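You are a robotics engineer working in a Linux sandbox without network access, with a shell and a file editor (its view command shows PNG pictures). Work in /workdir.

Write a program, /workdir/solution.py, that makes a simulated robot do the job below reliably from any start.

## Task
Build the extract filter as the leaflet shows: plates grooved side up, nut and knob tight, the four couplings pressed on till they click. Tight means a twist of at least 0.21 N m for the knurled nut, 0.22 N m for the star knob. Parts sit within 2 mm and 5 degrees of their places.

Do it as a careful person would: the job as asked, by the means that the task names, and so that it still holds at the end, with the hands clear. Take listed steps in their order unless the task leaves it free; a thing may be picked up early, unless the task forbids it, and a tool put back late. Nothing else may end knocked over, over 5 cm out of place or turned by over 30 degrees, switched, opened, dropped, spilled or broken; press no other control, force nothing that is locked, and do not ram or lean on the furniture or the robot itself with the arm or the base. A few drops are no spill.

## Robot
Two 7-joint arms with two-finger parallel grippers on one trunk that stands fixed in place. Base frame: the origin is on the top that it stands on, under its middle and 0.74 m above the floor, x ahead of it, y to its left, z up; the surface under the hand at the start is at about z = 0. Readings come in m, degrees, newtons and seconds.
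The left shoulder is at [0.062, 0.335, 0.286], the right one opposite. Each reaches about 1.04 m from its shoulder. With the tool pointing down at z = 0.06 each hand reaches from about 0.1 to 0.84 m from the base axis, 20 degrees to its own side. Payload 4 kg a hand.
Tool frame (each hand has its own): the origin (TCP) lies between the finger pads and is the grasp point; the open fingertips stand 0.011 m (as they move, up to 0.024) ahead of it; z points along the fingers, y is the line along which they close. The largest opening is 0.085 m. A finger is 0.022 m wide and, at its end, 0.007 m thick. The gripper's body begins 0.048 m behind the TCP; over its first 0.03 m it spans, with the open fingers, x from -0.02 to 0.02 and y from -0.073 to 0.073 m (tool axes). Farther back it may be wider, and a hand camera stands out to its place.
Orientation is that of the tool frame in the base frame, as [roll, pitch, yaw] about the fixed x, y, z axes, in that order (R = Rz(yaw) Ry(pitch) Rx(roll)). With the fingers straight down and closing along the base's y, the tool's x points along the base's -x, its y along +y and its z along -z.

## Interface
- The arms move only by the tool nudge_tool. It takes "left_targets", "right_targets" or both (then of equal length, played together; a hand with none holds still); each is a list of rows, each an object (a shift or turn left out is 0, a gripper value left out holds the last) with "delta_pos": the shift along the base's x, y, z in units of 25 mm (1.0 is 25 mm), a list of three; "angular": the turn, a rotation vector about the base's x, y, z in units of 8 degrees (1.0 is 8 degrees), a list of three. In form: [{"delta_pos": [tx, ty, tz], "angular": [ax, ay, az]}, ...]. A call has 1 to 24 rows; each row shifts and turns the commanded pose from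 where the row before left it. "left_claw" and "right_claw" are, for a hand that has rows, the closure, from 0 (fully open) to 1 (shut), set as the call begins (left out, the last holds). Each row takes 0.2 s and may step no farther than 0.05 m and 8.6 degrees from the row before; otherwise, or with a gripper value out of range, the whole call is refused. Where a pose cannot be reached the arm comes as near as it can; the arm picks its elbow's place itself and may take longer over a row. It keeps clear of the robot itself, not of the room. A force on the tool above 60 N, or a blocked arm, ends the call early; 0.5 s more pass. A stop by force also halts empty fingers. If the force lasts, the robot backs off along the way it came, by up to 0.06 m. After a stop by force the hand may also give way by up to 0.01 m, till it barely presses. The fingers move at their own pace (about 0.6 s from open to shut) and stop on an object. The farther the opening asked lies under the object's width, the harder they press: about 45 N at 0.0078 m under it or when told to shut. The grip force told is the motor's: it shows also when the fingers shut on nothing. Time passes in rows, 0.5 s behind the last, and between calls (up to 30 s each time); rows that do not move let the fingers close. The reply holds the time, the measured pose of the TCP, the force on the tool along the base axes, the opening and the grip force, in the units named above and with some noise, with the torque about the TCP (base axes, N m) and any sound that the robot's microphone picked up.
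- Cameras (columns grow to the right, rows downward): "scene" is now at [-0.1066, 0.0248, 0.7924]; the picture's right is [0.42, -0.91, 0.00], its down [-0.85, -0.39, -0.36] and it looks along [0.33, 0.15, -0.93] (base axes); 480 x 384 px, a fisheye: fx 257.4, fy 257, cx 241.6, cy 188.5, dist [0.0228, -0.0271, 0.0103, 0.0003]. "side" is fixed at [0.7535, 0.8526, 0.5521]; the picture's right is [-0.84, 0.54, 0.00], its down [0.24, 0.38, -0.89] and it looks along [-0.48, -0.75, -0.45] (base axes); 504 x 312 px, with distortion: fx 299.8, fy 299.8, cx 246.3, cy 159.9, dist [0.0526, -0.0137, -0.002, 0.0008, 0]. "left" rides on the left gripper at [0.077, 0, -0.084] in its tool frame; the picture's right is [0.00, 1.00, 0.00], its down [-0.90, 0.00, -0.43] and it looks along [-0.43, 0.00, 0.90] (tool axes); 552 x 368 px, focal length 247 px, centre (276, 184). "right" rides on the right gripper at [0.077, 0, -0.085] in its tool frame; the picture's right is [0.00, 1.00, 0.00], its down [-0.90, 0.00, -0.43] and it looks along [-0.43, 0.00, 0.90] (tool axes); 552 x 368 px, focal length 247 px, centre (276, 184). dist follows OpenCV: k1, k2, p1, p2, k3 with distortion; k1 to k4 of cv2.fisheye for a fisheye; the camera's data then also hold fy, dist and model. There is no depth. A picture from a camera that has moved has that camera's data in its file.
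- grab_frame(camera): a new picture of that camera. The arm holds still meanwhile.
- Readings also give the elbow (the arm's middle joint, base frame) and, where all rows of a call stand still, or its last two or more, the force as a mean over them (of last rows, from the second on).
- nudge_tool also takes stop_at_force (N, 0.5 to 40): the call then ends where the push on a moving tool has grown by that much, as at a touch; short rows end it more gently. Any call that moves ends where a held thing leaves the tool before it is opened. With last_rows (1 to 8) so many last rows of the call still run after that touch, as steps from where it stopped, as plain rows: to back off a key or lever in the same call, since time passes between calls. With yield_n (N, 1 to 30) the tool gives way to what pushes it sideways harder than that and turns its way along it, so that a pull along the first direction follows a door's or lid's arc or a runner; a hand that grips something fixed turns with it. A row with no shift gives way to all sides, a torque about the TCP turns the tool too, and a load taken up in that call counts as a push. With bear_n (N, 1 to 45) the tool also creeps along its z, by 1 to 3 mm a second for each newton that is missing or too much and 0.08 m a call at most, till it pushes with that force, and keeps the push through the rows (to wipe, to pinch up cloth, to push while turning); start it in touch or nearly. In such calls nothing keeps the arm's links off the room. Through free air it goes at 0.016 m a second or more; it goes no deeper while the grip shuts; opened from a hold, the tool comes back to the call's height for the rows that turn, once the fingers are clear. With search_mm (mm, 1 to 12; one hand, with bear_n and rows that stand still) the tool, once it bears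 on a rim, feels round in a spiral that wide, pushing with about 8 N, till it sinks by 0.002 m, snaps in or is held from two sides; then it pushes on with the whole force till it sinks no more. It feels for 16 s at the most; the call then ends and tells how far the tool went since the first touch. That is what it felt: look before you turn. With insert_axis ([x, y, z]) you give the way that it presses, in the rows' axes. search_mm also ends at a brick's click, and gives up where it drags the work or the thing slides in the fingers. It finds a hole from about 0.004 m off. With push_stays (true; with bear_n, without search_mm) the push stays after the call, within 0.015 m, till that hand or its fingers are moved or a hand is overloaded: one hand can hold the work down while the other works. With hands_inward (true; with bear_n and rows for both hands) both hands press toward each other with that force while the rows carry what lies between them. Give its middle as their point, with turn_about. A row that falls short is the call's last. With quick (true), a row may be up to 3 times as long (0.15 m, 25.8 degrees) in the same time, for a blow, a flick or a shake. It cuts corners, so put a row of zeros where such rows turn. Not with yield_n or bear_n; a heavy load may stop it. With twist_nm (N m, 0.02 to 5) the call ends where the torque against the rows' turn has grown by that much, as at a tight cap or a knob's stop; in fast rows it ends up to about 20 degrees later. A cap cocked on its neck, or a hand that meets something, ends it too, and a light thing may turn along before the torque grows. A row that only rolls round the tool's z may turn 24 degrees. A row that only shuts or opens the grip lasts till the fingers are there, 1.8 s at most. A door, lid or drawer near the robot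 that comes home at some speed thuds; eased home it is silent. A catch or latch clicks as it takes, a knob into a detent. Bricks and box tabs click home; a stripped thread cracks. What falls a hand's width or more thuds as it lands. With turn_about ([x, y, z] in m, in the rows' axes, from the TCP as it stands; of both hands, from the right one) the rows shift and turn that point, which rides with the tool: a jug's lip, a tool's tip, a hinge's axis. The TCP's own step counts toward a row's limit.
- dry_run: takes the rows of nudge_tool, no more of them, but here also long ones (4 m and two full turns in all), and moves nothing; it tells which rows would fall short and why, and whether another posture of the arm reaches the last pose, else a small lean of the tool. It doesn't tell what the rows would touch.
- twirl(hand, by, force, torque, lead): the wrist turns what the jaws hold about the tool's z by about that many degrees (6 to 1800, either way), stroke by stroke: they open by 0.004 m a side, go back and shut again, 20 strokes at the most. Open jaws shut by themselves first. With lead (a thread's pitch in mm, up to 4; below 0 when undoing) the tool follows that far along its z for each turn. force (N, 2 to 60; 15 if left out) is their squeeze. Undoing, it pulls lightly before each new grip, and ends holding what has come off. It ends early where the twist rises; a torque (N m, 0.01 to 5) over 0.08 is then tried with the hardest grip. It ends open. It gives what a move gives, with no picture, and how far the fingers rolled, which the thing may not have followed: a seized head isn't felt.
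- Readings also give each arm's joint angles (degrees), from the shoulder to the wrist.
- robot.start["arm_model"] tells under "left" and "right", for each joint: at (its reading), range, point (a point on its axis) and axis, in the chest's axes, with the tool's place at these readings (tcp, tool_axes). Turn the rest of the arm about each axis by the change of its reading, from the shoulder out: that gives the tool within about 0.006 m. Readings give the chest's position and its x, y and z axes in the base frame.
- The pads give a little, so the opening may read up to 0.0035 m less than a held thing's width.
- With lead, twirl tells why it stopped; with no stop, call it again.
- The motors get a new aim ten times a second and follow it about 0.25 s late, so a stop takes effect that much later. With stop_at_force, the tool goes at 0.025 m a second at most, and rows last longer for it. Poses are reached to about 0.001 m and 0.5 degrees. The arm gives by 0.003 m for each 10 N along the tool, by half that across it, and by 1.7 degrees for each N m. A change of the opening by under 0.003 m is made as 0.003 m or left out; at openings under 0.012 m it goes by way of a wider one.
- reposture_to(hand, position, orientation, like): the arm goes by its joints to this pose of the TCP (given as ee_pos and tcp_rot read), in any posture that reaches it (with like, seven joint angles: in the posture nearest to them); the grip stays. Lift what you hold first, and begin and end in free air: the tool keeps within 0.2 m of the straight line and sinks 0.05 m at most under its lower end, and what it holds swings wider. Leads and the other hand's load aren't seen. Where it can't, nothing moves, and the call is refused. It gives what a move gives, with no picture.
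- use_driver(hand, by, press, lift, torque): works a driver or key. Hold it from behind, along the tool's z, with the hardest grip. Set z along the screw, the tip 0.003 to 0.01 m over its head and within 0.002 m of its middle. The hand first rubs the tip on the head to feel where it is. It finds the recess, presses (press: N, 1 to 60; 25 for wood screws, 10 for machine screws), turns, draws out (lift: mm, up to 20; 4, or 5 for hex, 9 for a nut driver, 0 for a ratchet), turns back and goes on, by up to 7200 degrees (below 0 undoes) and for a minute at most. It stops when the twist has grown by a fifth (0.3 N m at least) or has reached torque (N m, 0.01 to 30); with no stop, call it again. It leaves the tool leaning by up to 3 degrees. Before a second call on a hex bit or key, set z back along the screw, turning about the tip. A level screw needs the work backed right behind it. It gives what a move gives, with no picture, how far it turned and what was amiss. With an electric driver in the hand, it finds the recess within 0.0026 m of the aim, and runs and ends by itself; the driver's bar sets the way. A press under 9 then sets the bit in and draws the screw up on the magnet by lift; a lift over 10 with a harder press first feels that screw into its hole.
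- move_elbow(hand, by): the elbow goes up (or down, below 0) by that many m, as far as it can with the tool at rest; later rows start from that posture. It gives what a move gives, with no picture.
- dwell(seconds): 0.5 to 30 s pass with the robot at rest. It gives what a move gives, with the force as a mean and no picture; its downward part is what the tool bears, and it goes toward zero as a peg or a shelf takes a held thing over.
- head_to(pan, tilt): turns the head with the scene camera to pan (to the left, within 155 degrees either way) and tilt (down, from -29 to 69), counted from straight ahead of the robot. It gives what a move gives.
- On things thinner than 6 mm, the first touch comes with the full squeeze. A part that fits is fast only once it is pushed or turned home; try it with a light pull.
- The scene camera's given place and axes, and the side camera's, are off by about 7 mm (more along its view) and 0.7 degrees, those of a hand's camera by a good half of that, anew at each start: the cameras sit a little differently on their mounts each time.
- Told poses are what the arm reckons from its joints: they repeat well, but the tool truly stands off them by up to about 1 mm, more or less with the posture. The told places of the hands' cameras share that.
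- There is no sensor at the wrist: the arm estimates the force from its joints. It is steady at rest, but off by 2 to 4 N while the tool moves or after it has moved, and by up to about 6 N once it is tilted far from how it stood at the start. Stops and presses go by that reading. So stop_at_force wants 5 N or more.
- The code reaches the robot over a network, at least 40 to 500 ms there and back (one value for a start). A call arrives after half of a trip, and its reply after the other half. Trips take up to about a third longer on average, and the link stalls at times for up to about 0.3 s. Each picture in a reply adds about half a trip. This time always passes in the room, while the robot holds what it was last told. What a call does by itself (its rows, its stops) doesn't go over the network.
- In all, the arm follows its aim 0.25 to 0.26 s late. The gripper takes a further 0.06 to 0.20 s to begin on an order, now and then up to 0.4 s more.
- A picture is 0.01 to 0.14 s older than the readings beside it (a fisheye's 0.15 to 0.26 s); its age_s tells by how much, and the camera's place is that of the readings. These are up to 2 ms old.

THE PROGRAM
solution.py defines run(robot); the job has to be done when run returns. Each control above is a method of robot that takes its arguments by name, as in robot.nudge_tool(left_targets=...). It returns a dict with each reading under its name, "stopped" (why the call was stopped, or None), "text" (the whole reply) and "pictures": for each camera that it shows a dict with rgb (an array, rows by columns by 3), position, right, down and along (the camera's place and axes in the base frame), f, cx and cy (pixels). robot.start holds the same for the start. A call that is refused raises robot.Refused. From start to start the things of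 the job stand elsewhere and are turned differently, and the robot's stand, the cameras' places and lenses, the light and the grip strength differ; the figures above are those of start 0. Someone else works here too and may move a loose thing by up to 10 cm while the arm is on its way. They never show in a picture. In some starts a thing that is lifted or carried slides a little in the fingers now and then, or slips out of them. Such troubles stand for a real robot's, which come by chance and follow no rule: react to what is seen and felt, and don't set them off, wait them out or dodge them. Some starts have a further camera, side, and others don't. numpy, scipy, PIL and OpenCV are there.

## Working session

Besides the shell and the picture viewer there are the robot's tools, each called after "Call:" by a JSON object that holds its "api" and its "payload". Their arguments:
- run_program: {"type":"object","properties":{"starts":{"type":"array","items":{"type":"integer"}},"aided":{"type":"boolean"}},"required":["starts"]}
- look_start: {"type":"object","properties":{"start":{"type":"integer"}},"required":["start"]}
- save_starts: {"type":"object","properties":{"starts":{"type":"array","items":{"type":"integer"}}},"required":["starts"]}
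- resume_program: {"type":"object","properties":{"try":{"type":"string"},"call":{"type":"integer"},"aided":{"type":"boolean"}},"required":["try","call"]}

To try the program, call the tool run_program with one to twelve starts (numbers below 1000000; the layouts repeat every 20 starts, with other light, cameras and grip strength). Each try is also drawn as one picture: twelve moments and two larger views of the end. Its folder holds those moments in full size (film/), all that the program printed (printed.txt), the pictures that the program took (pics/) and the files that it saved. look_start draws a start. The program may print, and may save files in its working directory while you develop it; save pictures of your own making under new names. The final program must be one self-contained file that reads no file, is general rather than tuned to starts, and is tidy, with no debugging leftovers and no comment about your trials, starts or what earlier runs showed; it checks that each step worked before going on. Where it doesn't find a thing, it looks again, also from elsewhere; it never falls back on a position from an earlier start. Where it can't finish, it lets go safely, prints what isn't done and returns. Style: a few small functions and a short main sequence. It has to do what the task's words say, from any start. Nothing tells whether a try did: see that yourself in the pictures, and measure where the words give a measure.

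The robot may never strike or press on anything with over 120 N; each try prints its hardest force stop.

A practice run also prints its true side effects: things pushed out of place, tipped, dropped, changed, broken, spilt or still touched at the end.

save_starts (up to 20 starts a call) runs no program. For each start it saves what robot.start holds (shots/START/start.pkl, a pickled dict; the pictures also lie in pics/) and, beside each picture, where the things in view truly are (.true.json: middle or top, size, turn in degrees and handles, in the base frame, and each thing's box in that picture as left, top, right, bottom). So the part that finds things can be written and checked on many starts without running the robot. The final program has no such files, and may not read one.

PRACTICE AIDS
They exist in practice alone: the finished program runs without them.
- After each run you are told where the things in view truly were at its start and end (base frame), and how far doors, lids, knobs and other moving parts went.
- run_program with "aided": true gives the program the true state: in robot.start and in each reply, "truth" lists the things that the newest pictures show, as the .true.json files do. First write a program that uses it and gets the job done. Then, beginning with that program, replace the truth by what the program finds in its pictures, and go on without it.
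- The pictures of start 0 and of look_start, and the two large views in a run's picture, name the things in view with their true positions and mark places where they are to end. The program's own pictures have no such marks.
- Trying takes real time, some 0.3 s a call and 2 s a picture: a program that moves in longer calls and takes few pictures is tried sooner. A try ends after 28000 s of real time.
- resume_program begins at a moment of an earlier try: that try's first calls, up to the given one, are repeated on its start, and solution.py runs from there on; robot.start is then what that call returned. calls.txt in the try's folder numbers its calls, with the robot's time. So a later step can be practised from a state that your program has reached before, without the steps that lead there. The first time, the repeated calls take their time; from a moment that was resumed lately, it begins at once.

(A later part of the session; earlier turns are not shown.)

```bash
cd /workdir; cat src/a_head.py src/b_vision.py
```

```text
"""Builds the extract filter: stacks plates and pads, closes the bell and presses on the couplings.

Lengths are in metres and angles in degrees.
"""
import itertools
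from contextlib import suppress
from copy import copy
from dataclasses import dataclass, field, replace

import cv2
import numpy as np
from scipy.ndimage import map_coordinates, maximum_filter1d
from scipy.optimize import least_squares, minimize
from scipy.spatial.transform import Rotation

X, Y, UP = np.eye(3)
CIRCLE = np.array([[np.cos(a), np.sin(a)] for a in np.linspace(0, 2 * np.pi, 48, endpoint=False)])


class Setback(Exception):
    """A step did not work."""


def require(condition, complaint):
    if not condition:
        raise Setback(complaint)


def heading(angle):
    return np.array([np.cos(np.radians(angle)), np.sin(np.radians(angle)), 0])


def bearing(direction):
    return np.degrees(np.arctan2(direction[1], direction[0]))


def at_height(point, height):
    return np.array([point[0], point[1], height])


def turn(axes, angles):
    return Rotation.from_euler(axes, angles, degrees=True).as_matrix()


def facing(yaw, tilt):
    """Tool axes of a hand that points down; tilt > 0 leans it to the yaw's side, camera uppermost."""
    return turn("ZY", [yaw, tilt + 180])


def angle_between(axes, other):
    return np.degrees(Rotation.from_matrix(axes @ other.T).magnitude())


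# ---------------------------------------------------------------- the kit

@dataclass(frozen=True)
class Kind:
    name: str
    colour: str
    circles: tuple       # (radius, height) of the circles whose outline shows that colour
    height: float = 0
    width: float = 0     # across the grip
    tips: float = 0      # how far above its foot the fingertips take it
    leans: tuple = (0,)  # tilts of the hand with which it can be put in its place, the best first
    tilts: tuple = (0, 15, -15, 30, -30, -35, 40, -40, 50, 55, 60)  # those with which it can be taken
    yaws: tuple = tuple(range(-180, 180, 10))                       # likewise, from the way its axis points
    pattern: tuple = ()  # height, radii and least contrast of the face that tells its two ends apart
    lies: bool = False
    soft: bool = False


GREEN = Kind("green plate", "green", ((0.029, 0), (0.029, 0.01)), 0.01, 0.058, 0.0015, (50, 60),
             pattern=(0.01, (0.009, 0.026), 0.025))
ORANGE = replace(GREEN, name="orange plate", colour="orange")
PAD = Kind("filter pad", "pale", ((0.029, 0), (0.029, 0.004)), 0.0038, 0.058, -0.004, (50, 60))
STRAY_PAD = replace(PAD, name="stray filter pad", tips=0, leans=(0, 15, -15, 30), tilts=(0, 15, -15, 30))
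DISC = Kind("pressure disc", "grey", ((0.029, 0.01),), 0.01, 0.058, 0.0015, (50, 60))
NUT = Kind("knurled nut", "brass", ((0.016, 0), (0.016, 0.014)), 0.014, 0.032, 0.002)
BELL = Kind("bell", "dark", ((0.0365, 0.1075), (0.0365, 0.116)), 0.135, 0.028, 0.121, (15, 0, 30))
WASHER = Kind("sealing washer", "red", ((0.011, 0), (0.011, 0.008)), 0.008, 0.022, 0.0015, (30, 15, 40, 50), soft=True)
KNOB = Kind("star knob", "dark", ((0.01, 0), (0.0183, 0.0145), (0.018, 0.022)), 0.025, 0.037, 0.004)
GAUGE = Kind("gauge", "pale", ((0.0218, 0.041),), 0.043, 0.044, 0.028, (15, 30, -15, 40))
CAP = Kind("drain cap", "dark", ((0.0107, 0), (0.0107, 0.0225)), 0.024, 0.022, 0.008, (15, 30, -15, 40),
           pattern=(0, (0.001, 0.008), 0.06))
RED_TAIL = Kind("red tail", "red", ((0.011, 0), (0.011, 0.024)), 0.048, 0.022, 0.017, (50, 55, 60, -30, -35, -40),
                yaws=(0, 180), lies=True)
BLUE_TAIL = replace(RED_TAIL, name="blue tail", colour="blue")
BY_BARB = {"width": 0.009, "tips": 0.038, "tilts": (0,)}  # other grips on a tail, good only for moving it
BY_ENDS = {"width": 0.048, "tips": 0.024, "tilts": (0, 30, -30, 40, -40, 50, -50), "yaws": (90, -90)}
FALLEN = {  # how parts show and are taken when they lie anyhow
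    KNOB: {"tips": 0.019, "circles": ((0.01, 0), (0.01, 0.014), (0.0187, 0.0145), (0.018, 0.024))},
    GAUGE: {"tips": 0.035, "circles": ((0.011, 0), (0.011, 0.027), (0.0218, 0.028), (0.0218, 0.042)), "colour": "neutral"},
    BELL: {"tips": 0.112, "circles": ((0.036, 0), (0.0365, 0.116), (0.014, 0.116), (0.014, 0.135)), "colour": "neutral",
           "width": 0.073},
    CAP: {"tips": 0.016}, NUT: {"tips": 0.007}, WASHER: {"tips": 0.004}}
FINGERTIPS = Kind("shut fingertips", "dark", ((0, 0),))

STACK = [GREEN, PAD, ORANGE, PAD, GREEN, PAD, ORANGE, PAD, GREEN, PAD, DISC]
PORTS = {GAUGE: 0.075, CAP: -0.075, RED_TAIL: 0.125, BLUE_TAIL: -0.125}  # along the base, from the rod
KIT = STACK + [NUT, BELL, WASHER, KNOB] + list(PORTS)
KINDS = {kind.name: kind for kind in KIT + [STRAY_PAD]}

SEAL = Kind("seal of the base", "red", ((0.038, 0.028),))
IN_MARK = Kind("red mark of the base", "red", ((0.011, 0.028), (0.011, 0.031)))
OUT_MARK = replace(IN_MARK, name="blue mark of the base", colour="blue")
MARKS = {SEAL: 0, IN_MARK: PORTS[RED_TAIL], OUT_MARK: PORTS[BLUE_TAIL]}

TRAY_TOP, PEG_SEAT, PEG_TOP = 0.0055, 0.017, 0.026
BASE_TOP, PORT_SEAT, STACK_SEAT, SPIGOT_TOP, SHOULDER, ROD_TIP = 0.028, 0.032, 0.036, 0.044, 0.125, 0.179
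POSTS = np.array([[0, 0], [0.06, 0.33], [0.06, -0.33]])  # where the robot's head and arms stand on the table


@dataclass(eq=False)
class Part:
    kind: Kind
    foot: np.ndarray  # middle of the face that goes downward on the filter
    axis: np.ndarray = field(default_factory=UP.copy)
    match: float = 0  # how well the picture showed it

    def points(self, circles=None):
        across = np.linalg.svd(self.axis[None])[2][1:]
        return np.vstack([self.foot + height * self.axis + radius * CIRCLE @ across
                          for radius, height in circles or self.kind.circles])

    def middle(self):
        return self.foot + self.axis * np.mean([height for _, height in self.kind.circles])

    def upright(self):
        return self.axis[2] > 0.99

    def radius(self):
        return max(radius for radius, _ in self.kind.circles)

    def moved(self, shift):
        return replace(self, foot=self.foot + shift)

    def turned(self, axes, pivot=0):
        return replace(self, foot=pivot + axes @ (self.foot - pivot), axis=axes @ self.axis)

    def bottom(self):
        circles = self.kind.circles + ((self.kind.circles[0][0], 0),)
        return self.foot[2] + min(height * self.axis[2] - radius * np.hypot(*self.axis[:2]) for radius, height in circles)


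def apart(part, other):
    return np.linalg.norm(part.middle()[:2] - other.middle()[:2])




# ---------------------------------------------------------------- seeing

class Picture:
    """A picture of a hand's camera."""

    def __init__(self, shot, hand):
        self.hand, self.rgb, self.scores = hand, shot["rgb"], None
        self.focal, self.centre = shot["f"], np.array([shot["cx"], shot["cy"]])
        self.told_position = np.array(shot["position"])
        self.told_axes = Rotation.from_matrix(np.array([shot["right"], shot["down"], shot["along"]]).T).as_matrix()

    def pose(self):
        mount = self.hand.mount
        return (self.told_position + self.told_axes @ mount[:3],
                self.told_axes @ Rotation.from_rotvec(mount[3:]).as_matrix())

    def project(self, points):
        position, axes = self.pose()
        local = (points - position) @ axes
        return local[..., :2] / np.maximum(local[..., 2:], 1e-3) * self.focal + self.centre

    def locate(self, pixel, height):
        position, axes = self.pose()
        ray = axes @ np.append(pixel - self.centre, self.focal)
        return position + ray * (height - position[2]) / ray[2]

    def score(self, colour):
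        """Above zero where the picture has that colour; the table's brown sets the white balance."""
        if self.scores is None:
            smooth = cv2.GaussianBlur(self.rgb.astype(np.float32), (0, 0), 0.7)
            red, light, blue = np.log((smooth + 8) / (self.hand.table_colour + 8)).astype(np.float32).transpose(2, 0, 1)
            warm, pink = red - blue + 0.3, red + blue - 2 * light - 0.02
            tint = np.interp(light, [-0.7, -0.2, 0.25, 1.25], [0.24, 0.16, 0.16, 0.56])
            plain = np.minimum(tint - abs(warm), 0.2 - abs(pink))
            glare = (smooth[..., 1] - self.hand.table_colour[1]) / (255 - self.hand.table_colour[1]) - 0.75
            self.scores = {
                "table": np.min([0.16 - abs(warm - 0.33), 0.09 - abs(pink), light + 0.9, 0.4 - light], axis=0),
                "green": np.minimum(-0.27 - pink, -0.6 * pink - warm),
                "orange": np.min([warm - 0.51, 0.2 * warm - pink, 0.4 * warm + pink], axis=0),
                "brass": np.maximum(np.min([-0.22 - pink, -0.4 * warm - pink, warm + 0.4 * pink], axis=0), glare),
                "red": np.min([pink - 0.15, pink - 0.3 * warm, warm - 0.1], axis=0),
                "blue": np.minimum(-0.25 - warm, pink + 0.02),
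                "tray": np.minimum(-0.2 - warm, 0.02 - pink),
                "pale": np.minimum(plain, 0.4 * (light - 0.05)),
                "grey": np.minimum(plain, 0.4 * (light + 0.35)),
                "dark": np.maximum(np.minimum(plain, 0.4 * (0.15 - light)), 0.4 * (-1 - light)),
            }
            self.scores.update(ground=np.maximum(self.scores["table"], self.scores["tray"]), light=light,
                               neutral=np.maximum(self.scores["grey"], self.scores["dark"]))
        return self.scores[colour]

    def sample(self, colour, pixels):
        """The colour's score at these pixels; NaN outside the picture."""
        return map_coordinates(self.score(colour), [pixels[..., 1], pixels[..., 0]], order=1, cval=np.nan)

    def outline(self, part):
        """The part's outermost pixel in each direction."""
        pixels = self.project(part.points())
        return pixels[(pixels @ CIRCLE.T).argmax(axis=0)]

    def area(self, part):
        return 1 + cv2.contourArea(self.outline(part).astype(np.float32))

    def edges(self, part, reach):
        """Where the part's colour ends nearest to its outline, as extents in each direction; NaN where it doesn't."""
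        outline, steps = self.outline(part), np.arange(-reach, reach + 0.1, 0.5)
        scores = self.sample(part.kind.colour, outline[:, None] + steps[:, None] * CIRCLE[:, None])
        inner, outer = scores[:, :-1], scores[:, 1:]
        ends = (inner > 0) & (outer <= 0)
        offsets = np.where(ends, steps[:-1] + 0.5 * inner / np.where(ends, inner - outer, 1), np.inf)
        nearest = offsets[np.arange(len(CIRCLE)), abs(offsets).argmin(axis=1)]
        return np.where(np.isfinite(nearest), (outline * CIRCLE).sum(axis=1) + nearest, np.nan)

    def misfit(self, part, edges):
        return (self.outline(part) * CIRCLE).sum(axis=1) - edges

    def contrast(self, part):
        """By how much more the part's silhouette shows its colour than a band around it does."""
        circles = np.rint(self.project(part.points()).clip(-999, 999)).astype(np.int32).reshape(-1, len(CIRCLE), 2)
        within = np.zeros(self.rgb.shape[:2], np.uint8)
        for first in range(len(circles)):
            cv2.fillConvexPoly(within, cv2.convexHull(np.vstack(circles[first:first + 2])), 1)
        around = cv2.dilate(within, np.ones((3, 3), np.uint8), iterations=int(0.3 * part.radius() * self.pixels_per_metre(part)))
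        coloured = (self.score(part.kind.colour) > 0).view(np.uint8)
        return cv2.mean(coloured, within)[0] - cv2.mean(coloured, around - within)[0]

    def pixels_per_metre(self, part):
        return self.focal / np.linalg.norm(part.middle() - self.pose()[0])


def fit(picture, part, reach=0.004, level=True):
    """Slides the part's outline onto the picture's edges, on its level or else across the line of sight."""
    scale = picture.pixels_per_metre(part)
    slides = np.linalg.svd([UP if level else part.middle() - picture.pose()[0]])[2][1:] / scale
    for pixels in (max(3, reach * scale), 3):
        edges = picture.edges(part, pixels)
        found = np.isfinite(edges)
        if found.sum() < 10:
            return replace(part, match=0)
        *slide, swell = least_squares(lambda p: picture.misfit(part.moved(p[:2] @ slides), edges)[found] + p[2],
                                      np.zeros(3), loss="soft_l1", f_scale=0.3, xtol=1e-3, ftol=1e-3).x
        part = part.moved(slide @ slides)
    agreeing = abs(picture.misfit(part, edges) + np.clip(swell, -0.7, 0.7)) < 0.6 + 0.0012 * scale
    in_picture = np.isfinite(picture.sample(part.kind.colour, picture.outline(part) + 2 * CIRCLE))
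    return replace(part, match=agreeing.sum() / max(in_picture.sum(), agreeing.sum(), 30))


def laid_out(picture, kind, middle):
    """The part whose middle lies there; a tail points where its barb hides a strip of the ground."""
    if not kind.lies:
        part = Part(kind, np.zeros(3))
        return part.moved(middle - part.middle())
    directions = np.array([heading(angle) for angle in range(0, 360, 5)])

    def hidden(aside):
        line = directions[:, None] * np.linspace(0.02, 0.034, 8)[:, None] + aside * np.cross(UP, directions)[:, None]
        return np.nan_to_num(np.clip(0.25 - picture.sample("ground", picture.project(middle + line)) / 0.12, 0, 1)).mean(axis=1)

    strips = hidden(0) - (hidden(0.01) + hidden(-0.01)) / 2
    weights = np.clip(strips - 0.5 * strips.max(), 0, None) * (directions @ directions[strips.argmax()] > 0.8)
    axis = heading(bearing(weights @ directions))
    return Part(kind, middle - 0.012 * axis, axis, 0.4 + 0.7 * strips.max())


def patches(picture, colour, height):
    """The middle, taken to be at that height, and the area in pixels of each patch of that colour."""
    mask = (picture.score(colour) > 0).astype(np.uint8)
    cores = cv2.morphologyEx(mask, cv2.MORPH_OPEN, cv2.getStructuringElement(cv2.MORPH_ELLIPSE, (7, 7)))
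    for contour in sum((cv2.findContours(blobs, cv2.RETR_EXTERNAL, cv2.CHAIN_APPROX_SIMPLE)[0] for blobs in (mask, cores)), ()):
        blob = cv2.moments(cv2.convexHull(contour))
        if blob["m00"] >= 25:
            middle = picture.locate(np.array([blob["m10"], blob["m01"]]) / blob["m00"], height)
            if np.linalg.norm(middle - picture.pose()[0]) < 0.75 and np.linalg.norm(POSTS - middle[:2], axis=1).min() > 0.055:
                yield middle, blob["m00"]


def spot(picture, kind, floor=0.0):
    """Things of that kind which the picture shows on this level."""
    height = floor + (kind.width / 2 if kind.lies else Part(kind, np.zeros(3)).middle()[2])
    parts = []
    for middle, area in patches(picture, kind.colour, height):
        part = laid_out(picture, kind, middle)
        if 0.4 < area / picture.area(part) < 1.8:
            part = fit(picture, part)
            if kind.lies:
                laid = laid_out(picture, kind, part.middle())
                part = replace(laid, match=min(laid.match, fit(picture, laid).match))
            if part.match > 0.5 and all(apart(part, other) > 0.005 for other in parts):
                parts.append(part)
    return parts


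def ground_share(picture, pixels, part):
    """The share of these pixels that show the table or the tray; for a pad on its peg, only the tray."""
    ground = picture.sample("tray" if part.kind is PAD else "ground", pixels)
    return (ground > -0.02).sum() / max(1, np.isfinite(ground).sum())


def stands_free(picture, part):
    """Whether the ground shows around the part, as it doesn't around a drawing."""
    around = picture.outline(part) + (2 + 0.006 * picture.pixels_per_metre(part)) * CIRCLE
    return ground_share(picture, around, part) > 0.4


def is_there(picture, part):
    """Whether the picture shows the part's outline, or at least something that hides the ground within it."""
    outline = picture.outline(part)
    within = outline + 0.35 * (outline.mean(axis=0) - outline)
    seen = fit(picture, part, 0.006, level=False)
    return seen.match > 0.3 and apart(seen, part) < 0.004 or ground_share(picture, within, part) < 0.2


def has_stayed(pictures, part):
    """Whether any of the pictures shows the part where it was left."""
    return (part.upright() or part.kind.lies) and any(seen.match > 0.6 and apart(seen, part) < 0.004
                                                      for seen in (fit(picture, part) for picture in pictures))


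def gather(pictures, wanted, known=()):
    """The known parts, and those of the wanted ones that the pictures agree about best."""
    def support(part):
        return part.kind is PAD, part.match + sum(other.match**3 for other in sightings if other.kind is part.kind
                                                  and apart(other, part) < 0.012 and other.axis @ part.axis > 0.95)

    sightings = [part for picture in pictures for kind in dict.fromkeys(wanted)
                 for part in spot(picture, kind, PEG_SEAT * (kind is PAD)) if stands_free(picture, part)]
    parts, missing = list(known), list(wanted)
    for part in sorted(sightings, key=support, reverse=True):
        if part.kind in missing and all(apart(part, other) > max(part.radius(), other.radius()) for other in parts):
            parts.append(part)
            missing.remove(part.kind)
    return parts


def fallen(kind):
    return replace(STRAY_PAD if kind is PAD else kind, **FALLEN.get(kind, {}))


def clues(pictures, kind):
    """Places where the pictures show a patch of about that kind's colour and size, those that most agree about first."""
    places = []
    for picture, model in itertools.product(pictures, (fallen(kind), kind)):
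        for middle, area in patches(picture, model.colour, min(0.03, model.width / 2)):
            part = laid_out(picture, model, middle)
            if 0.25 < area / picture.area(part) < 2.5 and stands_free(picture, part):
                places.append(middle)
    return sorted(places, key=lambda place: -np.exp(-(np.linalg.norm(places - place, axis=1) / kind.width)**2).sum())


def settle(pictures, part, steps):
    """Shifts and turns the part, which most likely lies low and level, till its silhouette agrees with all these pictures."""
    def posed(change):
        trial = part.turned(Rotation.from_rotvec(0.3 * change[3:] @ across).as_matrix(), part.middle())
        return trial.moved(at_height(0.3 * part.radius() * change, abs(part.bottom() + 0.004 * change[2]) - trial.bottom()))

    def demerit(change):
        trial = posed(change)
        return 3 * trial.bottom() - 0.04 * trial.axis[2]**64 - np.mean([picture.contrast(trial) for picture in pictures])

    across = np.linalg.svd(part.axis[None])[2][1:]
    best = minimize(demerit, np.zeros(5), method="Nelder-Mead", options={"initial_simplex": np.eye(6)[:, 1:], "maxfev": steps})
    return replace(posed(best.x), match=-best.fun)


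def pattern_shown(picture, part):
    """Above zero if the picture shows the grooves or the hole that the part should have toward it, below zero if not."""
    height, radii, least = part.kind.pattern
    rings = picture.sample("light", picture.project(part.points([(radius, height) for radius in np.linspace(*radii, 24)])))
    toward = picture.pose()[0] - part.middle()
    facing_it = (1 if height else -1) * part.axis @ toward / np.linalg.norm(toward)
    return max(0, facing_it - 0.15) * np.nan_to_num(np.median(rings.reshape(24, -1), axis=1).std() - least)


def pose_of(pictures, kind, place):
    """The part near that place, standing, lying or upended, as it agrees best with these close pictures."""
    seen = [min((middle for middle, _ in patches(picture, kind.colour, place[2])), default=place,
                key=lambda middle: np.linalg.norm(middle - place)) for picture in pictures]
    guesses = [Part(kind, np.median(seen + [place], axis=0) - kind.height / 2 * axis, axis)
               for axis in [UP, -UP] + [turn("ZY", [yaw, 78]) @ UP for yaw in range(0, 360, 45)]]
    rough = sorted((settle(pictures, guess.moved(-guess.bottom() * UP), 50) for guess in guesses), key=lambda part: part.match)
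    part = max((settle(pictures, guess, 150) for guess in rough[-3:]), key=lambda part: part.match)
    if len(kind.circles) > 2:
        return part
    upended = replace(part, foot=part.foot + kind.height * part.axis, axis=-part.axis)  # has the same silhouette
    return max((part, upended), key=lambda way: sum(pattern_shown(picture, way) for picture in pictures)
               if kind.pattern else way.axis[2])


def table_colour(pictures):
    """The median colour of the ground in front of the robot."""
    ground = np.array([[x, y, 0] for x in np.arange(0, 0.45, 0.01) for y in np.arange(-0.4, 0.5, 0.01)])
    colours = []
    for picture in pictures:
        columns, rows = picture.project(ground).astype(int).T
        seen = (columns >= 0) & (columns < picture.rgb.shape[1]) & (rows >= 0) & (rows < picture.centre[1])
        colours.append(picture.rgb[rows[seen], columns[seen]])
    return np.median(np.vstack(colours), axis=0)
```

```bash
cd /workdir; cat src/c_motion.py src/d_place.py
```

```text
# ---------------------------------------------------------------- moving

UPPER_ARM, FOREARM, WRIST = 0.4208, 0.3144, 0.3095
JOINT_LIMITS = np.array([175, 126, 175, 145, 175, 117, 175])
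WIDEST, CLEARANCE, TOUCH = 0.085, 0.025, 7
STILL = {"delta_pos": [0, 0, 0]}


def tip_reach(opening):
    """How far the fingertips stand ahead of the TCP."""
    return np.sqrt(0.057**2 - (opening / 2 - 0.0055)**2) - 0.0324


def hand_spheres(opening):
    """Spheres (x, y, z, radius in the tool frame) that cover the gripper, its camera and the wrist."""
    y, z = opening / 2, tip_reach(opening)
    half = [(0.007, y + 0.004, z - 0.004, 0.0045), (-0.007, y + 0.004, z - 0.004, 0.0045),
            (0.005, y + 0.007, z - 0.015, 0.008), (-0.005, y + 0.007, z - 0.015, 0.008),
            (0, y + 0.006, z - 0.031, 0.012), (0, y + 0.014, z - 0.054, 0.018), (0, y / 2 + 0.036, -0.055, 0.016),
            (0, y / 4 + 0.048, -0.08, 0.015), (0, 0.015, -0.068, 0.022), (-0.042, 0.008, -0.098, 0.018),
            (-0.042, 0.008, -0.112, 0.016), (0.053, 0.028, -0.157, 0.021)]
    middle = [(0.082, 0, -0.097, 0.02), (0.055, 0, -0.108, 0.012), (0.053, 0, -0.157, 0.021), (0, 0, -0.11, 0.04),
              (0, 0, -0.15, 0.042), (0, 0, -0.19, 0.046), (0, 0, -0.23, 0.048), (0, 0, -0.27, 0.052),
              (0, 0, -WRIST, 0.055)]
    return np.array(half + [(a, -b, c, radius) for a, b, c, radius in half] + middle)


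def box(middle, top, radius=0, half=(0, 0), along=X):
    """An upright obstacle: a rectangle of these half sides, grown by the radius."""
    return [middle[0], middle[1], along[0], along[1], *half, radius, top]


def distances(boxes, spheres):
    """Gaps between each sphere (x, y, z, radius) and each box."""
    x, y, cos, sin, length, width, radius, top = np.array(boxes).T
    dx, dy, above = spheres[:, :1] - x, spheres[:, 1:2] - y, spheres[:, 2:3] - top

    def outside(a, b):
        return np.hypot(np.maximum(a, 0), np.maximum(b, 0)) + np.minimum(np.maximum(a, b), 0)

    beside = outside(abs(dx * cos + dy * sin) - length, abs(dy * cos - dx * sin) - width) - radius
    return outside(beside, above) - spheres[:, 3:]


class Hand:
    """One arm with its gripper and camera."""

    def __init__(self, robot, side):
        self.robot, self.side = robot, side
        self.mirror = 1 if side == "left" else -1
        self.shoulder = np.array([0.06, 0.33 * self.mirror, 0.286])
        self.signs = np.array([-self.mirror, 1, self.mirror, 1, self.mirror, 1, self.mirror])
        self.mount = np.zeros(6)    # the camera's shift and turn from its told place
        self.table_colour = None    # as this camera shows it
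        self.rod = None             # as this arm reckons it
        self.rod_axes = np.eye(3)   # the attitude in which it measured that
        self.load = None            # the held part, in the tool frame
        self.taken_with = None      # the attitude in which it was taken up
        self.sounds = ""
        self.read(robot.start)

    def read(self, reply):
        self.reply = reply
        self.position = np.array(reply[self.side + "_ee_pos"])
        self.axes = turn("xyz", reply[self.side + "_tcp_rot"])
        self.joints = np.array(reply[self.side + "_joint angles"])
        self.opening = reply[self.side + "_opening"]
        self.squeeze = reply[self.side + "_finger_force"]
        self.force = np.array(reply[self.side + "_contact_force"])
        self.sounds += str(reply.get("heard", ""))

    def look(self):
        return Picture(self.robot.grab_frame(camera=self.side)["pictures"][self.side], self)

    def held(self):
        return self.load.turned(self.axes).moved(self.position)

    def hold(self, part):
        self.load = part.moved(-self.position).turned(self.axes.T)

    def forward(self, joints):
        """Tool position and axes at these joint angles."""
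        angles = joints * self.signs
        upper = turn("ZY", angles[:2])
        fore = upper @ turn("ZY", angles[2:4])
        axes = fore @ turn("ZYZ", angles[4:] + [0, 0, 180])
        return self.shoulder + UPPER_ARM * upper[:, 2] + FOREARM * fore[:, 2] + WRIST * axes[:, 2], axes

    def posture(self, position, axes):
        """Joint angles with the elbow straight up, the degrees that they have to spare, and the forearm's direction."""
        x, y, z = position - WRIST * axes[:, 2] - self.shoulder
        bend = (x * x + y * y + z * z - UPPER_ARM**2 - FOREARM**2) / (2 * UPPER_ARM * FOREARM)
        elbow = np.arccos(np.clip(bend, -1, 1))
        lean = np.arctan2(np.hypot(x, y), z) - np.arctan2(FOREARM * np.sin(elbow), UPPER_ARM + FOREARM * bend)
        swing, lean, elbow = np.degrees([np.arctan2(y, x), lean, elbow])
        fore = turn("ZY", [swing, lean + elbow])
        w = fore.T @ axes
        wrist = np.degrees([np.arctan2(w[1, 2], w[0, 2]), np.arccos(np.clip(w[2, 2], -1, 1)), np.arctan2(-w[2, 1], w[2, 0])])
        joints = np.array([swing, lean, 0, elbow, *wrist]) * self.signs
        spare = (JOINT_LIMITS - abs(joints)) * [0.5, 1, 1, 2, 0.3, 1, 0.5]
        return joints, min(*spare, elbow - 20, wrist[1] - 12, 95 + self.mirror * swing), fore[:, 2]

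    def in_posture(self):
        """Whether the elbow and the wrist are bent about as planned."""
        return abs(self.posture(self.position, self.axes)[0] - self.joints)[3:6].max() < 90

    def ease(self, position, axes, opening, boxes):
        """Above zero if the hand can come down to this pose: the lesser of spare degrees and half millimetres of room."""
        heights = np.linspace(position[2], max(0.22, position[2] + 0.08), 3)
        joints, spares, (fore, *_) = zip(*(self.posture(at_height(position, height), axes) for height in heights))
        spare = min(*spares, 90 - np.ptp(joints, axis=0).max())
        spheres = hand_spheres(opening)
        spheres[:, :3] = position + spheres[:, :3] @ axes.T
        arm = [[*position - WRIST * axes[:, 2] - back * fore, 0.055] for back in np.linspace(0, FOREARM, 6)[1:]]
        room = 2000 * min(distances(boxes, np.vstack([spheres, arm])).min(), 0.04)
        return min(spare, room) + 0.03 * max(spare, room)

    def play(self, rows, **options):
        """Runs rows; tells whether they ran to their end."""
        for first in range(0, len(rows), 24):
            self.read(self.robot.nudge_tool(**{self.side + "_targets": rows[first:first + 24]}, **options))
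            self.check_grip()
            if self.reply["stopped"]:
                return False
        return True

    def check_grip(self):
        if self.load and (abs(self.opening - self.load.kind.width) > 0.006 or "left the tool" in str(self.reply["stopped"])):
            name, self.load = self.load.kind.name, None
            raise Setback(f"the {name} is not in the fingers")

    def rows(self, poses, step=0.045):
        """Rows that lead from the present pose through these."""
        rows = []
        for (position, axes), (next_position, next_axes) in zip([(self.position, self.axes)] + poses, poses):
            shift = next_position - position
            spin = Rotation.from_matrix(next_axes @ axes.T).as_rotvec(degrees=True)
            count = int(max(np.linalg.norm(shift) / step, np.linalg.norm(spin) / 8.4)) + 1
            rows += [{"delta_pos": list(shift / count / 0.025), "angular": list(spin / count / 8)}] * count
        return rows

    def follow(self, poses, step=0.045, **options):
        """Moves through these poses; tells whether the tool got to the last."""
        position, axes = poses[-1]
        return (all(self.play(self.rows(poses[first:first + 14], step), **options) for first in range(0, len(poses), 14))
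                and np.linalg.norm(self.position - position) < 0.005 and angle_between(self.axes, axes) < 3)

    def move(self, position, axes=None, **options):
        return self.follow([(position, self.axes if axes is None else axes)], **options)

    def rise(self, height):
        return self.move(self.position + height * UP)

    def carry(self, foot, step=0.045):
        """Brings the held part's foot there; tells whether it touched nothing on the way."""
        shift = foot - self.held().foot
        shift[:2] -= np.clip(shift[:2] / 2, -0.0005, 0.0005)  # the arm's own scatter is only half made up for
        return self.move(self.position + shift, step=step, stop_at_force=TOUCH)

    def feel(self, force):
        """Presses the held part down, feeling round for the way on."""
        self.play([STILL] * 2, bear_n=force, search_mm=3, insert_axis=[0, 0, -1])

    def open(self, width):
        self.play([STILL], **{self.side + "_claw": float(np.clip(1 - width / WIDEST, 0, 1))})

    def clear_height(self, position, axes, boxes):
        """The least height over this place at which the hand and its load keep clear of the table and the low boxes."""
        spheres = hand_spheres(self.opening)
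        if self.load:
            heights = np.linspace(0, self.load.kind.height, 4)
            spheres = np.vstack([spheres] + [[*self.load.foot + h * self.load.axis, self.load.radius()] for h in heights])
        low = np.vstack([boxes[boxes[:, -1] < 0.3], box((0, 0), 0, radius=2)])
        offsets, reach = spheres[:, :3] @ axes.T, spheres[:, 3:] + CLEARANCE
        beside = distances(low, np.array([[*(position + offset)[:2], -1, 0] for offset in offsets])).clip(0)
        return (low[:, -1] + np.sqrt((reach**2 - beside**2).clip(0)) - offsets[:, 2:])[beside < reach].max()

    def route(self, position, axes, boxes, pull):
        """Poses that swing over the boxes to this one or above it, drawn that far toward the shoulder on the way."""
        goal = self.posture(position, axes)[0]
        shares = np.sin(np.linspace(0, np.pi / 2, int(abs(goal - self.joints).max() / 5) + 4))[:, None]**2
        path, attitudes = map(np.array, zip(*map(self.forward, self.joints + shares * (goal - self.joints))))
        path += (1 - shares) * (self.position - path[0]) + shares * (position - path[-1])
        path += pull * np.sin(np.pi * shares) * [heading(bearing(self.shoulder - point)) for point in path]
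        attitudes[0], attitudes[-1] = self.axes, axes
        heights = np.maximum(maximum_filter1d([self.clear_height(*pose, boxes) for pose in zip(path, attitudes)], 3),
                             self.position[2] + shares[:, 0] * (position[2] - self.position[2]))
        path[:, 2] = np.minimum(np.maximum.accumulate(heights), np.maximum.accumulate(heights[::-1])[::-1])
        return list(zip(path, attitudes))

    def travel(self, position, axes, boxes):
        """Takes the easiest route to this pose and comes down to it, feeling its way where the room is tight."""
        def merit(route):
            eases = np.minimum(8, [self.ease(*pose, self.opening, boxes) for pose in route])
            return eases.min() + eases.mean() - 5 * max(point[2] for point, _ in route)

        route = max((self.route(position, axes, boxes, pull) for pull in (0, 0.06, 0.12, 0.2, -0.08, -0.16)), key=merit)
        above = route[-1][0]
        if self.in_posture() and not self.follow(route) and np.linalg.norm(self.position - above) < 0.05:
            self.move(above, axes)
        if np.linalg.norm(self.position - above) > 0.02 or not self.in_posture():
            self.reposture(above, axes)
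        if above[2] > position[2] or np.linalg.norm(self.position - position) > 0.005:
            require(self.move(position, axes, stop_at_force=2 * TOUCH), f"the {self.side} hand did not reach its place")

    def reposture(self, position, axes):
        """Takes the planned posture by the joints, well above this pose, and comes down to it."""
        self.move(at_height(self.position, max(0.33, self.position[2])))
        high = at_height(position, max(0.3, position[2] + 0.03))
        with suppress(self.robot.Refused):
            self.read(self.robot.reposture_to(hand=self.side, position=list(high), like=list(self.posture(high, axes)[0]),
                                              orientation=list(Rotation.from_matrix(axes).as_euler("xyz", degrees=True))))
        require(np.linalg.norm((self.position - position)[:2]) < 0.05 and self.in_posture(),
                f"the {self.side} arm found no way to its place")
        self.move(position, axes)

# ---------------------------------------------------------------- the workplace

STATIONS = [((0.36, 0.52), (0.38, 0.32), (0.3, 0.12)), ((0.22, 0.5), (0.5, 0.45), (0.46, 0.2), (0.26, 0.2), (0.36, 0.02))]
EASY, OUT_OF_REACH = 3, -12  # degrees of ease
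CELL = 0.005
GRID = np.stack(np.meshgrid(np.arange(-0.2, 0.9, CELL), np.arange(-0.8, 0.8, CELL), 0, indexing="ij"), axis=-1)[:, :, 0]


def part_box(part):
    if part.upright() or not part.kind.lies:
        return box(part.foot, 2 * part.foot[2] - part.bottom() + part.kind.height, part.radius())
    half = part.kind.height / 2
    return box(part.foot + half * part.axis, 2 * part.radius(), half=(half, part.radius()), along=part.axis)


def beneath(boxes, part):
    return distances(boxes, np.array([[*part.middle()[:2], -1, 0]]))[0] < 0


def plan_view(pictures, colour):
    """The cells of the grid on the table's plane that any picture shows in that colour."""
    return np.any([np.nan_to_num(picture.sample(colour, picture.project(GRID))) > 0 for picture in pictures], axis=0)


def bench_boxes(bare, rod):
    """The higher bench that overhangs the table's right edge, with the things on it."""
    xs, ys = GRID[:, 0, 0], GRID[0, :, 1]
    shares = bare[(xs > 0.15) & (xs < rod[0] + 0.38)].mean(axis=0)
    edge = ys[(np.gradient(shares) > 0.1) & (ys < rod[1] - 0.5)].max(initial=ys[0]) + 0.036
    return [box((0.3, edge - 0.5), 0.17, half=(1, 0.5)), box((0.3, edge - 0.53), 0.27, half=(1, 0.5))]


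def leaflet_boxes(bare, rod):
    """Steps that cover the leaflet, which leans back from where it hides the table behind the base."""
    def rim(margin):
        return ([(-margin, side, 0) for side in np.linspace(-0.2, 0.2, 21)]
                + [(depth, side * (0.21 + margin), 0) for depth in (0.01, 0.02, 0.03, 0.04) for side in (-1, 1)])

    places = GRID[(abs(GRID[..., 0] - rod[0] - 0.2) < 0.1) & (abs(GRID[..., 1] - rod[1]) < 0.15)]
    ways = []
    for angle in range(-16, 17, 2):
        cells = np.rint((places[:, None] + np.array(rim(0.008) + rim(-0.008)) @ turn("Z", angle).T - GRID[0, 0]) / CELL)
        around, within = np.split(bare[cells[..., 0].astype(int), cells[..., 1].astype(int)], 2, axis=1)
        contrast = around.mean(axis=1) - within.mean(axis=1)
        ways.append((contrast.max(), places[contrast > contrast.max() - 0.01].mean(axis=0), heading(angle)))
    contrast, foot, back = max(ways, key=lambda way: way[0])
    require(contrast > 0.4, "the leaflet is not to be seen")
    return [box(foot + back * (depth + 0.16) / 2, 1.75 * depth + 0.025, half=((0.16 - depth) / 2 + 0.003, 0.216), along=back)
            for depth in np.linspace(0, 0.14, 11)]


def base_boxes(rod, along):
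    """The block, the rod, the spigots and the feet."""
    return ([box(rod, BASE_TOP, half=(0.142, 0.043), along=along), box(rod, ROD_TIP, 0.005)]
            + [box(rod + port * along, SPIGOT_TOP, 0.005) for port in PORTS.values()]
            + [box(rod + foot * along, 0.012, half=(0.013, 0.06), along=along) for foot in (-0.093, 0.093)])


def tray_boxes(blue):
    blue = cv2.morphologyEx(blue.astype(np.uint8), cv2.MORPH_OPEN, np.ones((3, 3)))
    boxes = []
    for contour in cv2.findContours(blue, cv2.RETR_EXTERNAL, cv2.CHAIN_APPROX_SIMPLE)[0]:
        if cv2.contourArea(contour) > 400:
            middle, sides, angle = cv2.minAreaRect(GRID[contour[:, 0, 1], contour[:, 0, 0], :2].astype(np.float32))
            boxes.append(box(middle, TRAY_TOP, half=np.array(sides) / 2, along=heading(angle)))
    return boxes


def find_base(pictures):
    """Where the rod stands, and the way along the base to its red mark."""
    seals = [part for picture in pictures for part in spot(picture, SEAL)]
    marks = [part for picture in pictures for part in spot(picture, IN_MARK) + spot(picture, OUT_MARK)]
    for seal in sorted(seals, key=lambda part: -part.match):
        ways = [(mark.foot - seal.foot) / MARKS[mark.kind] for mark in marks if abs(apart(mark, seal) - 0.125) < 0.008]
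        if len(ways) > 1:
            return seal.foot, heading(bearing(np.median(ways, axis=0)))
    raise Setback("the base is not to be seen")


def calibrate(hand, pictures, rod, along):
    """Sets the camera's mount so that all these pictures agree about the base; gives the base's direction."""
    def mark(kind, change):
        return Part(kind, rod + [*change[:2], 0] + MARKS[kind] * heading(bearing(along) + np.degrees(change[2])))

    fits = [(picture, fit(picture, mark(kind, np.zeros(3)), 0.01)) for picture in pictures for kind in MARKS]
    views = [(picture, part.kind, picture.edges(part, 3)) for picture, part in fits if part.match > 0.6]
    require(len(views) > 5, f"the {hand.side} camera saw too little of the base")
    spread = np.array([0.0025] * 3 + [0.005] * 3 + [0.01, 0.01, 0.03])

    def misfits(unknowns):
        hand.mount, change = np.split(unknowns[:9] * spread, [6])
        swell = dict(zip(MARKS, unknowns[9:]))
        return np.concatenate([0.7 * unknowns] + [np.nan_to_num(picture.misfit(mark(kind, change), edges) + swell[kind])
                                                  for picture, kind, edges in views])

    best = least_squares(misfits, np.zeros(12), loss="soft_l1", f_scale=0.7, xtol=1e-4, ftol=1e-4).x[:9] * spread
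    hand.mount = best[:6]
    return heading(bearing(along) + np.degrees(best[8]))


class Table:
    """The two hands and what they know of the things on the table."""

    def __init__(self, robot):
        self.hands = [Hand(robot, "left"), Hand(robot, "right")]
        self.rod = self.along = None
        self.furniture, self.fixed = [], []  # boxes for what is only in the way, and for what parts stand on
        self.loose, self.to_do = [], list(KIT)
        self.failed = []                     # hands and attitudes that have been tried on the present part
        self.surveys = 0

    def boxes(self, hand, part=None):
        """What is in this hand's way, but for the part and what it stands on."""
        arms = [box(other.shoulder, 0.36 if other is hand else 0.8, 0.05 if other is hand else 0.07) for other in self.hands]
        things = np.array(self.fixed + [part_box(other) for other in self.loose] + [box((0, 0), 1, 0.06)] + arms)
        return np.vstack([things[~beneath(things, part)] if part else things, *self.furniture])

    def park(self, hand):
        position = np.array([0.34, 0.56 * hand.mirror, 0.4])
        if np.linalg.norm(hand.position - position) > 0.02:
            hand.travel(position, facing(90 * hand.mirror, 12), self.boxes(hand))

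    def go(self, hand, position, axes):
        for other in self.hands:
            if other is not hand:
                self.park(other)
        hand.travel(position, axes, self.boxes(hand))

    def look_from(self, hand, position, axes):
        self.go(hand, position, axes)
        return hand.look()

    def sweep(self):
        """Pictures of the whole table, from other places than the last time."""
        self.surveys += 1
        pictures = []
        for hand in self.hands:
            own = [self.look_from(hand, np.array([x, y * hand.mirror, 0.38]), facing(90 * hand.mirror, 12))
                   for x, y in STATIONS[(self.surveys - 1) % 2]]
            if hand.table_colour is None:
                hand.table_colour = table_colour(own)
            pictures += own
        return pictures

    def missing(self):
        """The kinds that are still to be fitted and whose place is not known."""
        kinds = list(self.to_do)
        for part in self.loose:
            kinds.remove(PAD if part.kind is STRAY_PAD else part.kind)
        return kinds

    def note(self, part):
        """Adds a loose part, set on the nearest level that there is beneath it."""
        levels = [0, *np.array(self.fixed)[beneath(self.fixed, part), -1]] + [PEG_SEAT] * (part.kind is STRAY_PAD)
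        floor = min(levels, key=lambda level: abs(level - part.bottom()))
        self.loose.append(replace(part.moved((floor - part.bottom()) * UP), kind=PAD if floor == PEG_SEAT else part.kind))

    def look_closely(self, kind, place):
        """The part as it lies near that place, by pictures from several sides."""
        def views(hand):
            boxes, poses = self.boxes(hand), []
            for yaw in range(0, 360, 60):
                ways = [(at_height(place + back * heading(yaw), max(kind.height, kind.width) + height), facing(yaw, tilt))
                        for back, height, tilt in ((0.04, 0.04, 15), (0, 0.06, 0), (0, 0.14, -10))]
                poses += [way for way in ways if hand.ease(*way, WIDEST, boxes) > EASY][:1]
            return hand, sorted(poses, key=lambda pose: hand.posture(*pose)[0][6])

        hand, poses = max(map(views, self.hands), key=lambda way: len(way[1]) + 5 * way[0].mirror * place[1])
        pictures = [self.look_from(hand, *pose) for pose in poses]
        return pose_of(pictures, fallen(kind), place) if len(pictures) > 1 else Part(kind, place)

    def take_stock(self, pictures):
        """Maps the furniture, the base, the tray with its pegs and the loose parts."""
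        bare = plan_view(pictures, "table")
        self.furniture = bench_boxes(bare, self.rod) + leaflet_boxes(bare, self.rod)
        self.loose = gather(pictures, self.to_do)
        self.fixed = base_boxes(self.rod, self.along) + tray_boxes(plan_view(pictures, "tray"))
        self.fixed += [box(part.foot, PEG_TOP, 0.011) for part in self.loose if part.kind is PAD]

    def get_bearings(self):
        """Finds the base, calibrates both cameras on it and maps the table."""
        pictures = self.sweep()
        self.rod, self.along = find_base(pictures)
        self.take_stock(pictures)
        if len(self.loose) < len(KIT):
            pictures += self.sweep()
            self.take_stock(pictures)
        self.along = heading(bearing(sum(self.sight_rod(hand, pictures) for hand in self.hands[::-1])))
        self.take_stock(pictures)

    def sight_rod(self, hand, pictures):
        """Calibrates the camera and measures the rod in the attitude in which this hand will stack."""
        plate = Part(GREEN, at_height(self.rod, STACK_SEAT))
        hand.rod_axes = placing(self, hand, plate, 50)[1]
        position, yaw = grip_position(plate, hand.rod_axes), bearing(hand.rod_axes[:, 0])
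        views = [(at_height(self.rod, 0.23), facing(yaw + side, 0)) for side in (90, -90)]
        views = [view for view in views + [(at_height(position, 0.3), hand.rod_axes)]
                 if hand.ease(*view, WIDEST, self.boxes(hand)) > 0] + [(at_height(position, 0.22), hand.rod_axes)]
        close = [self.look_from(hand, *view) for view in views]
        require(hand.move(at_height(position, SHOULDER + 0.02), hand.rod_axes, stop_at_force=TOUCH), "the rod is in the way")
        close.append(hand.look())
        hand.rise(0.08)
        along = calibrate(hand, [picture for picture in pictures if picture.hand is hand] + close, self.rod, self.along)
        seal = fit(close[-1], Part(SEAL, self.rod), 0.01)
        require(seal.match > 0.5, "the seal is not to be seen")
        hand.rod = seal.foot
        return along
```

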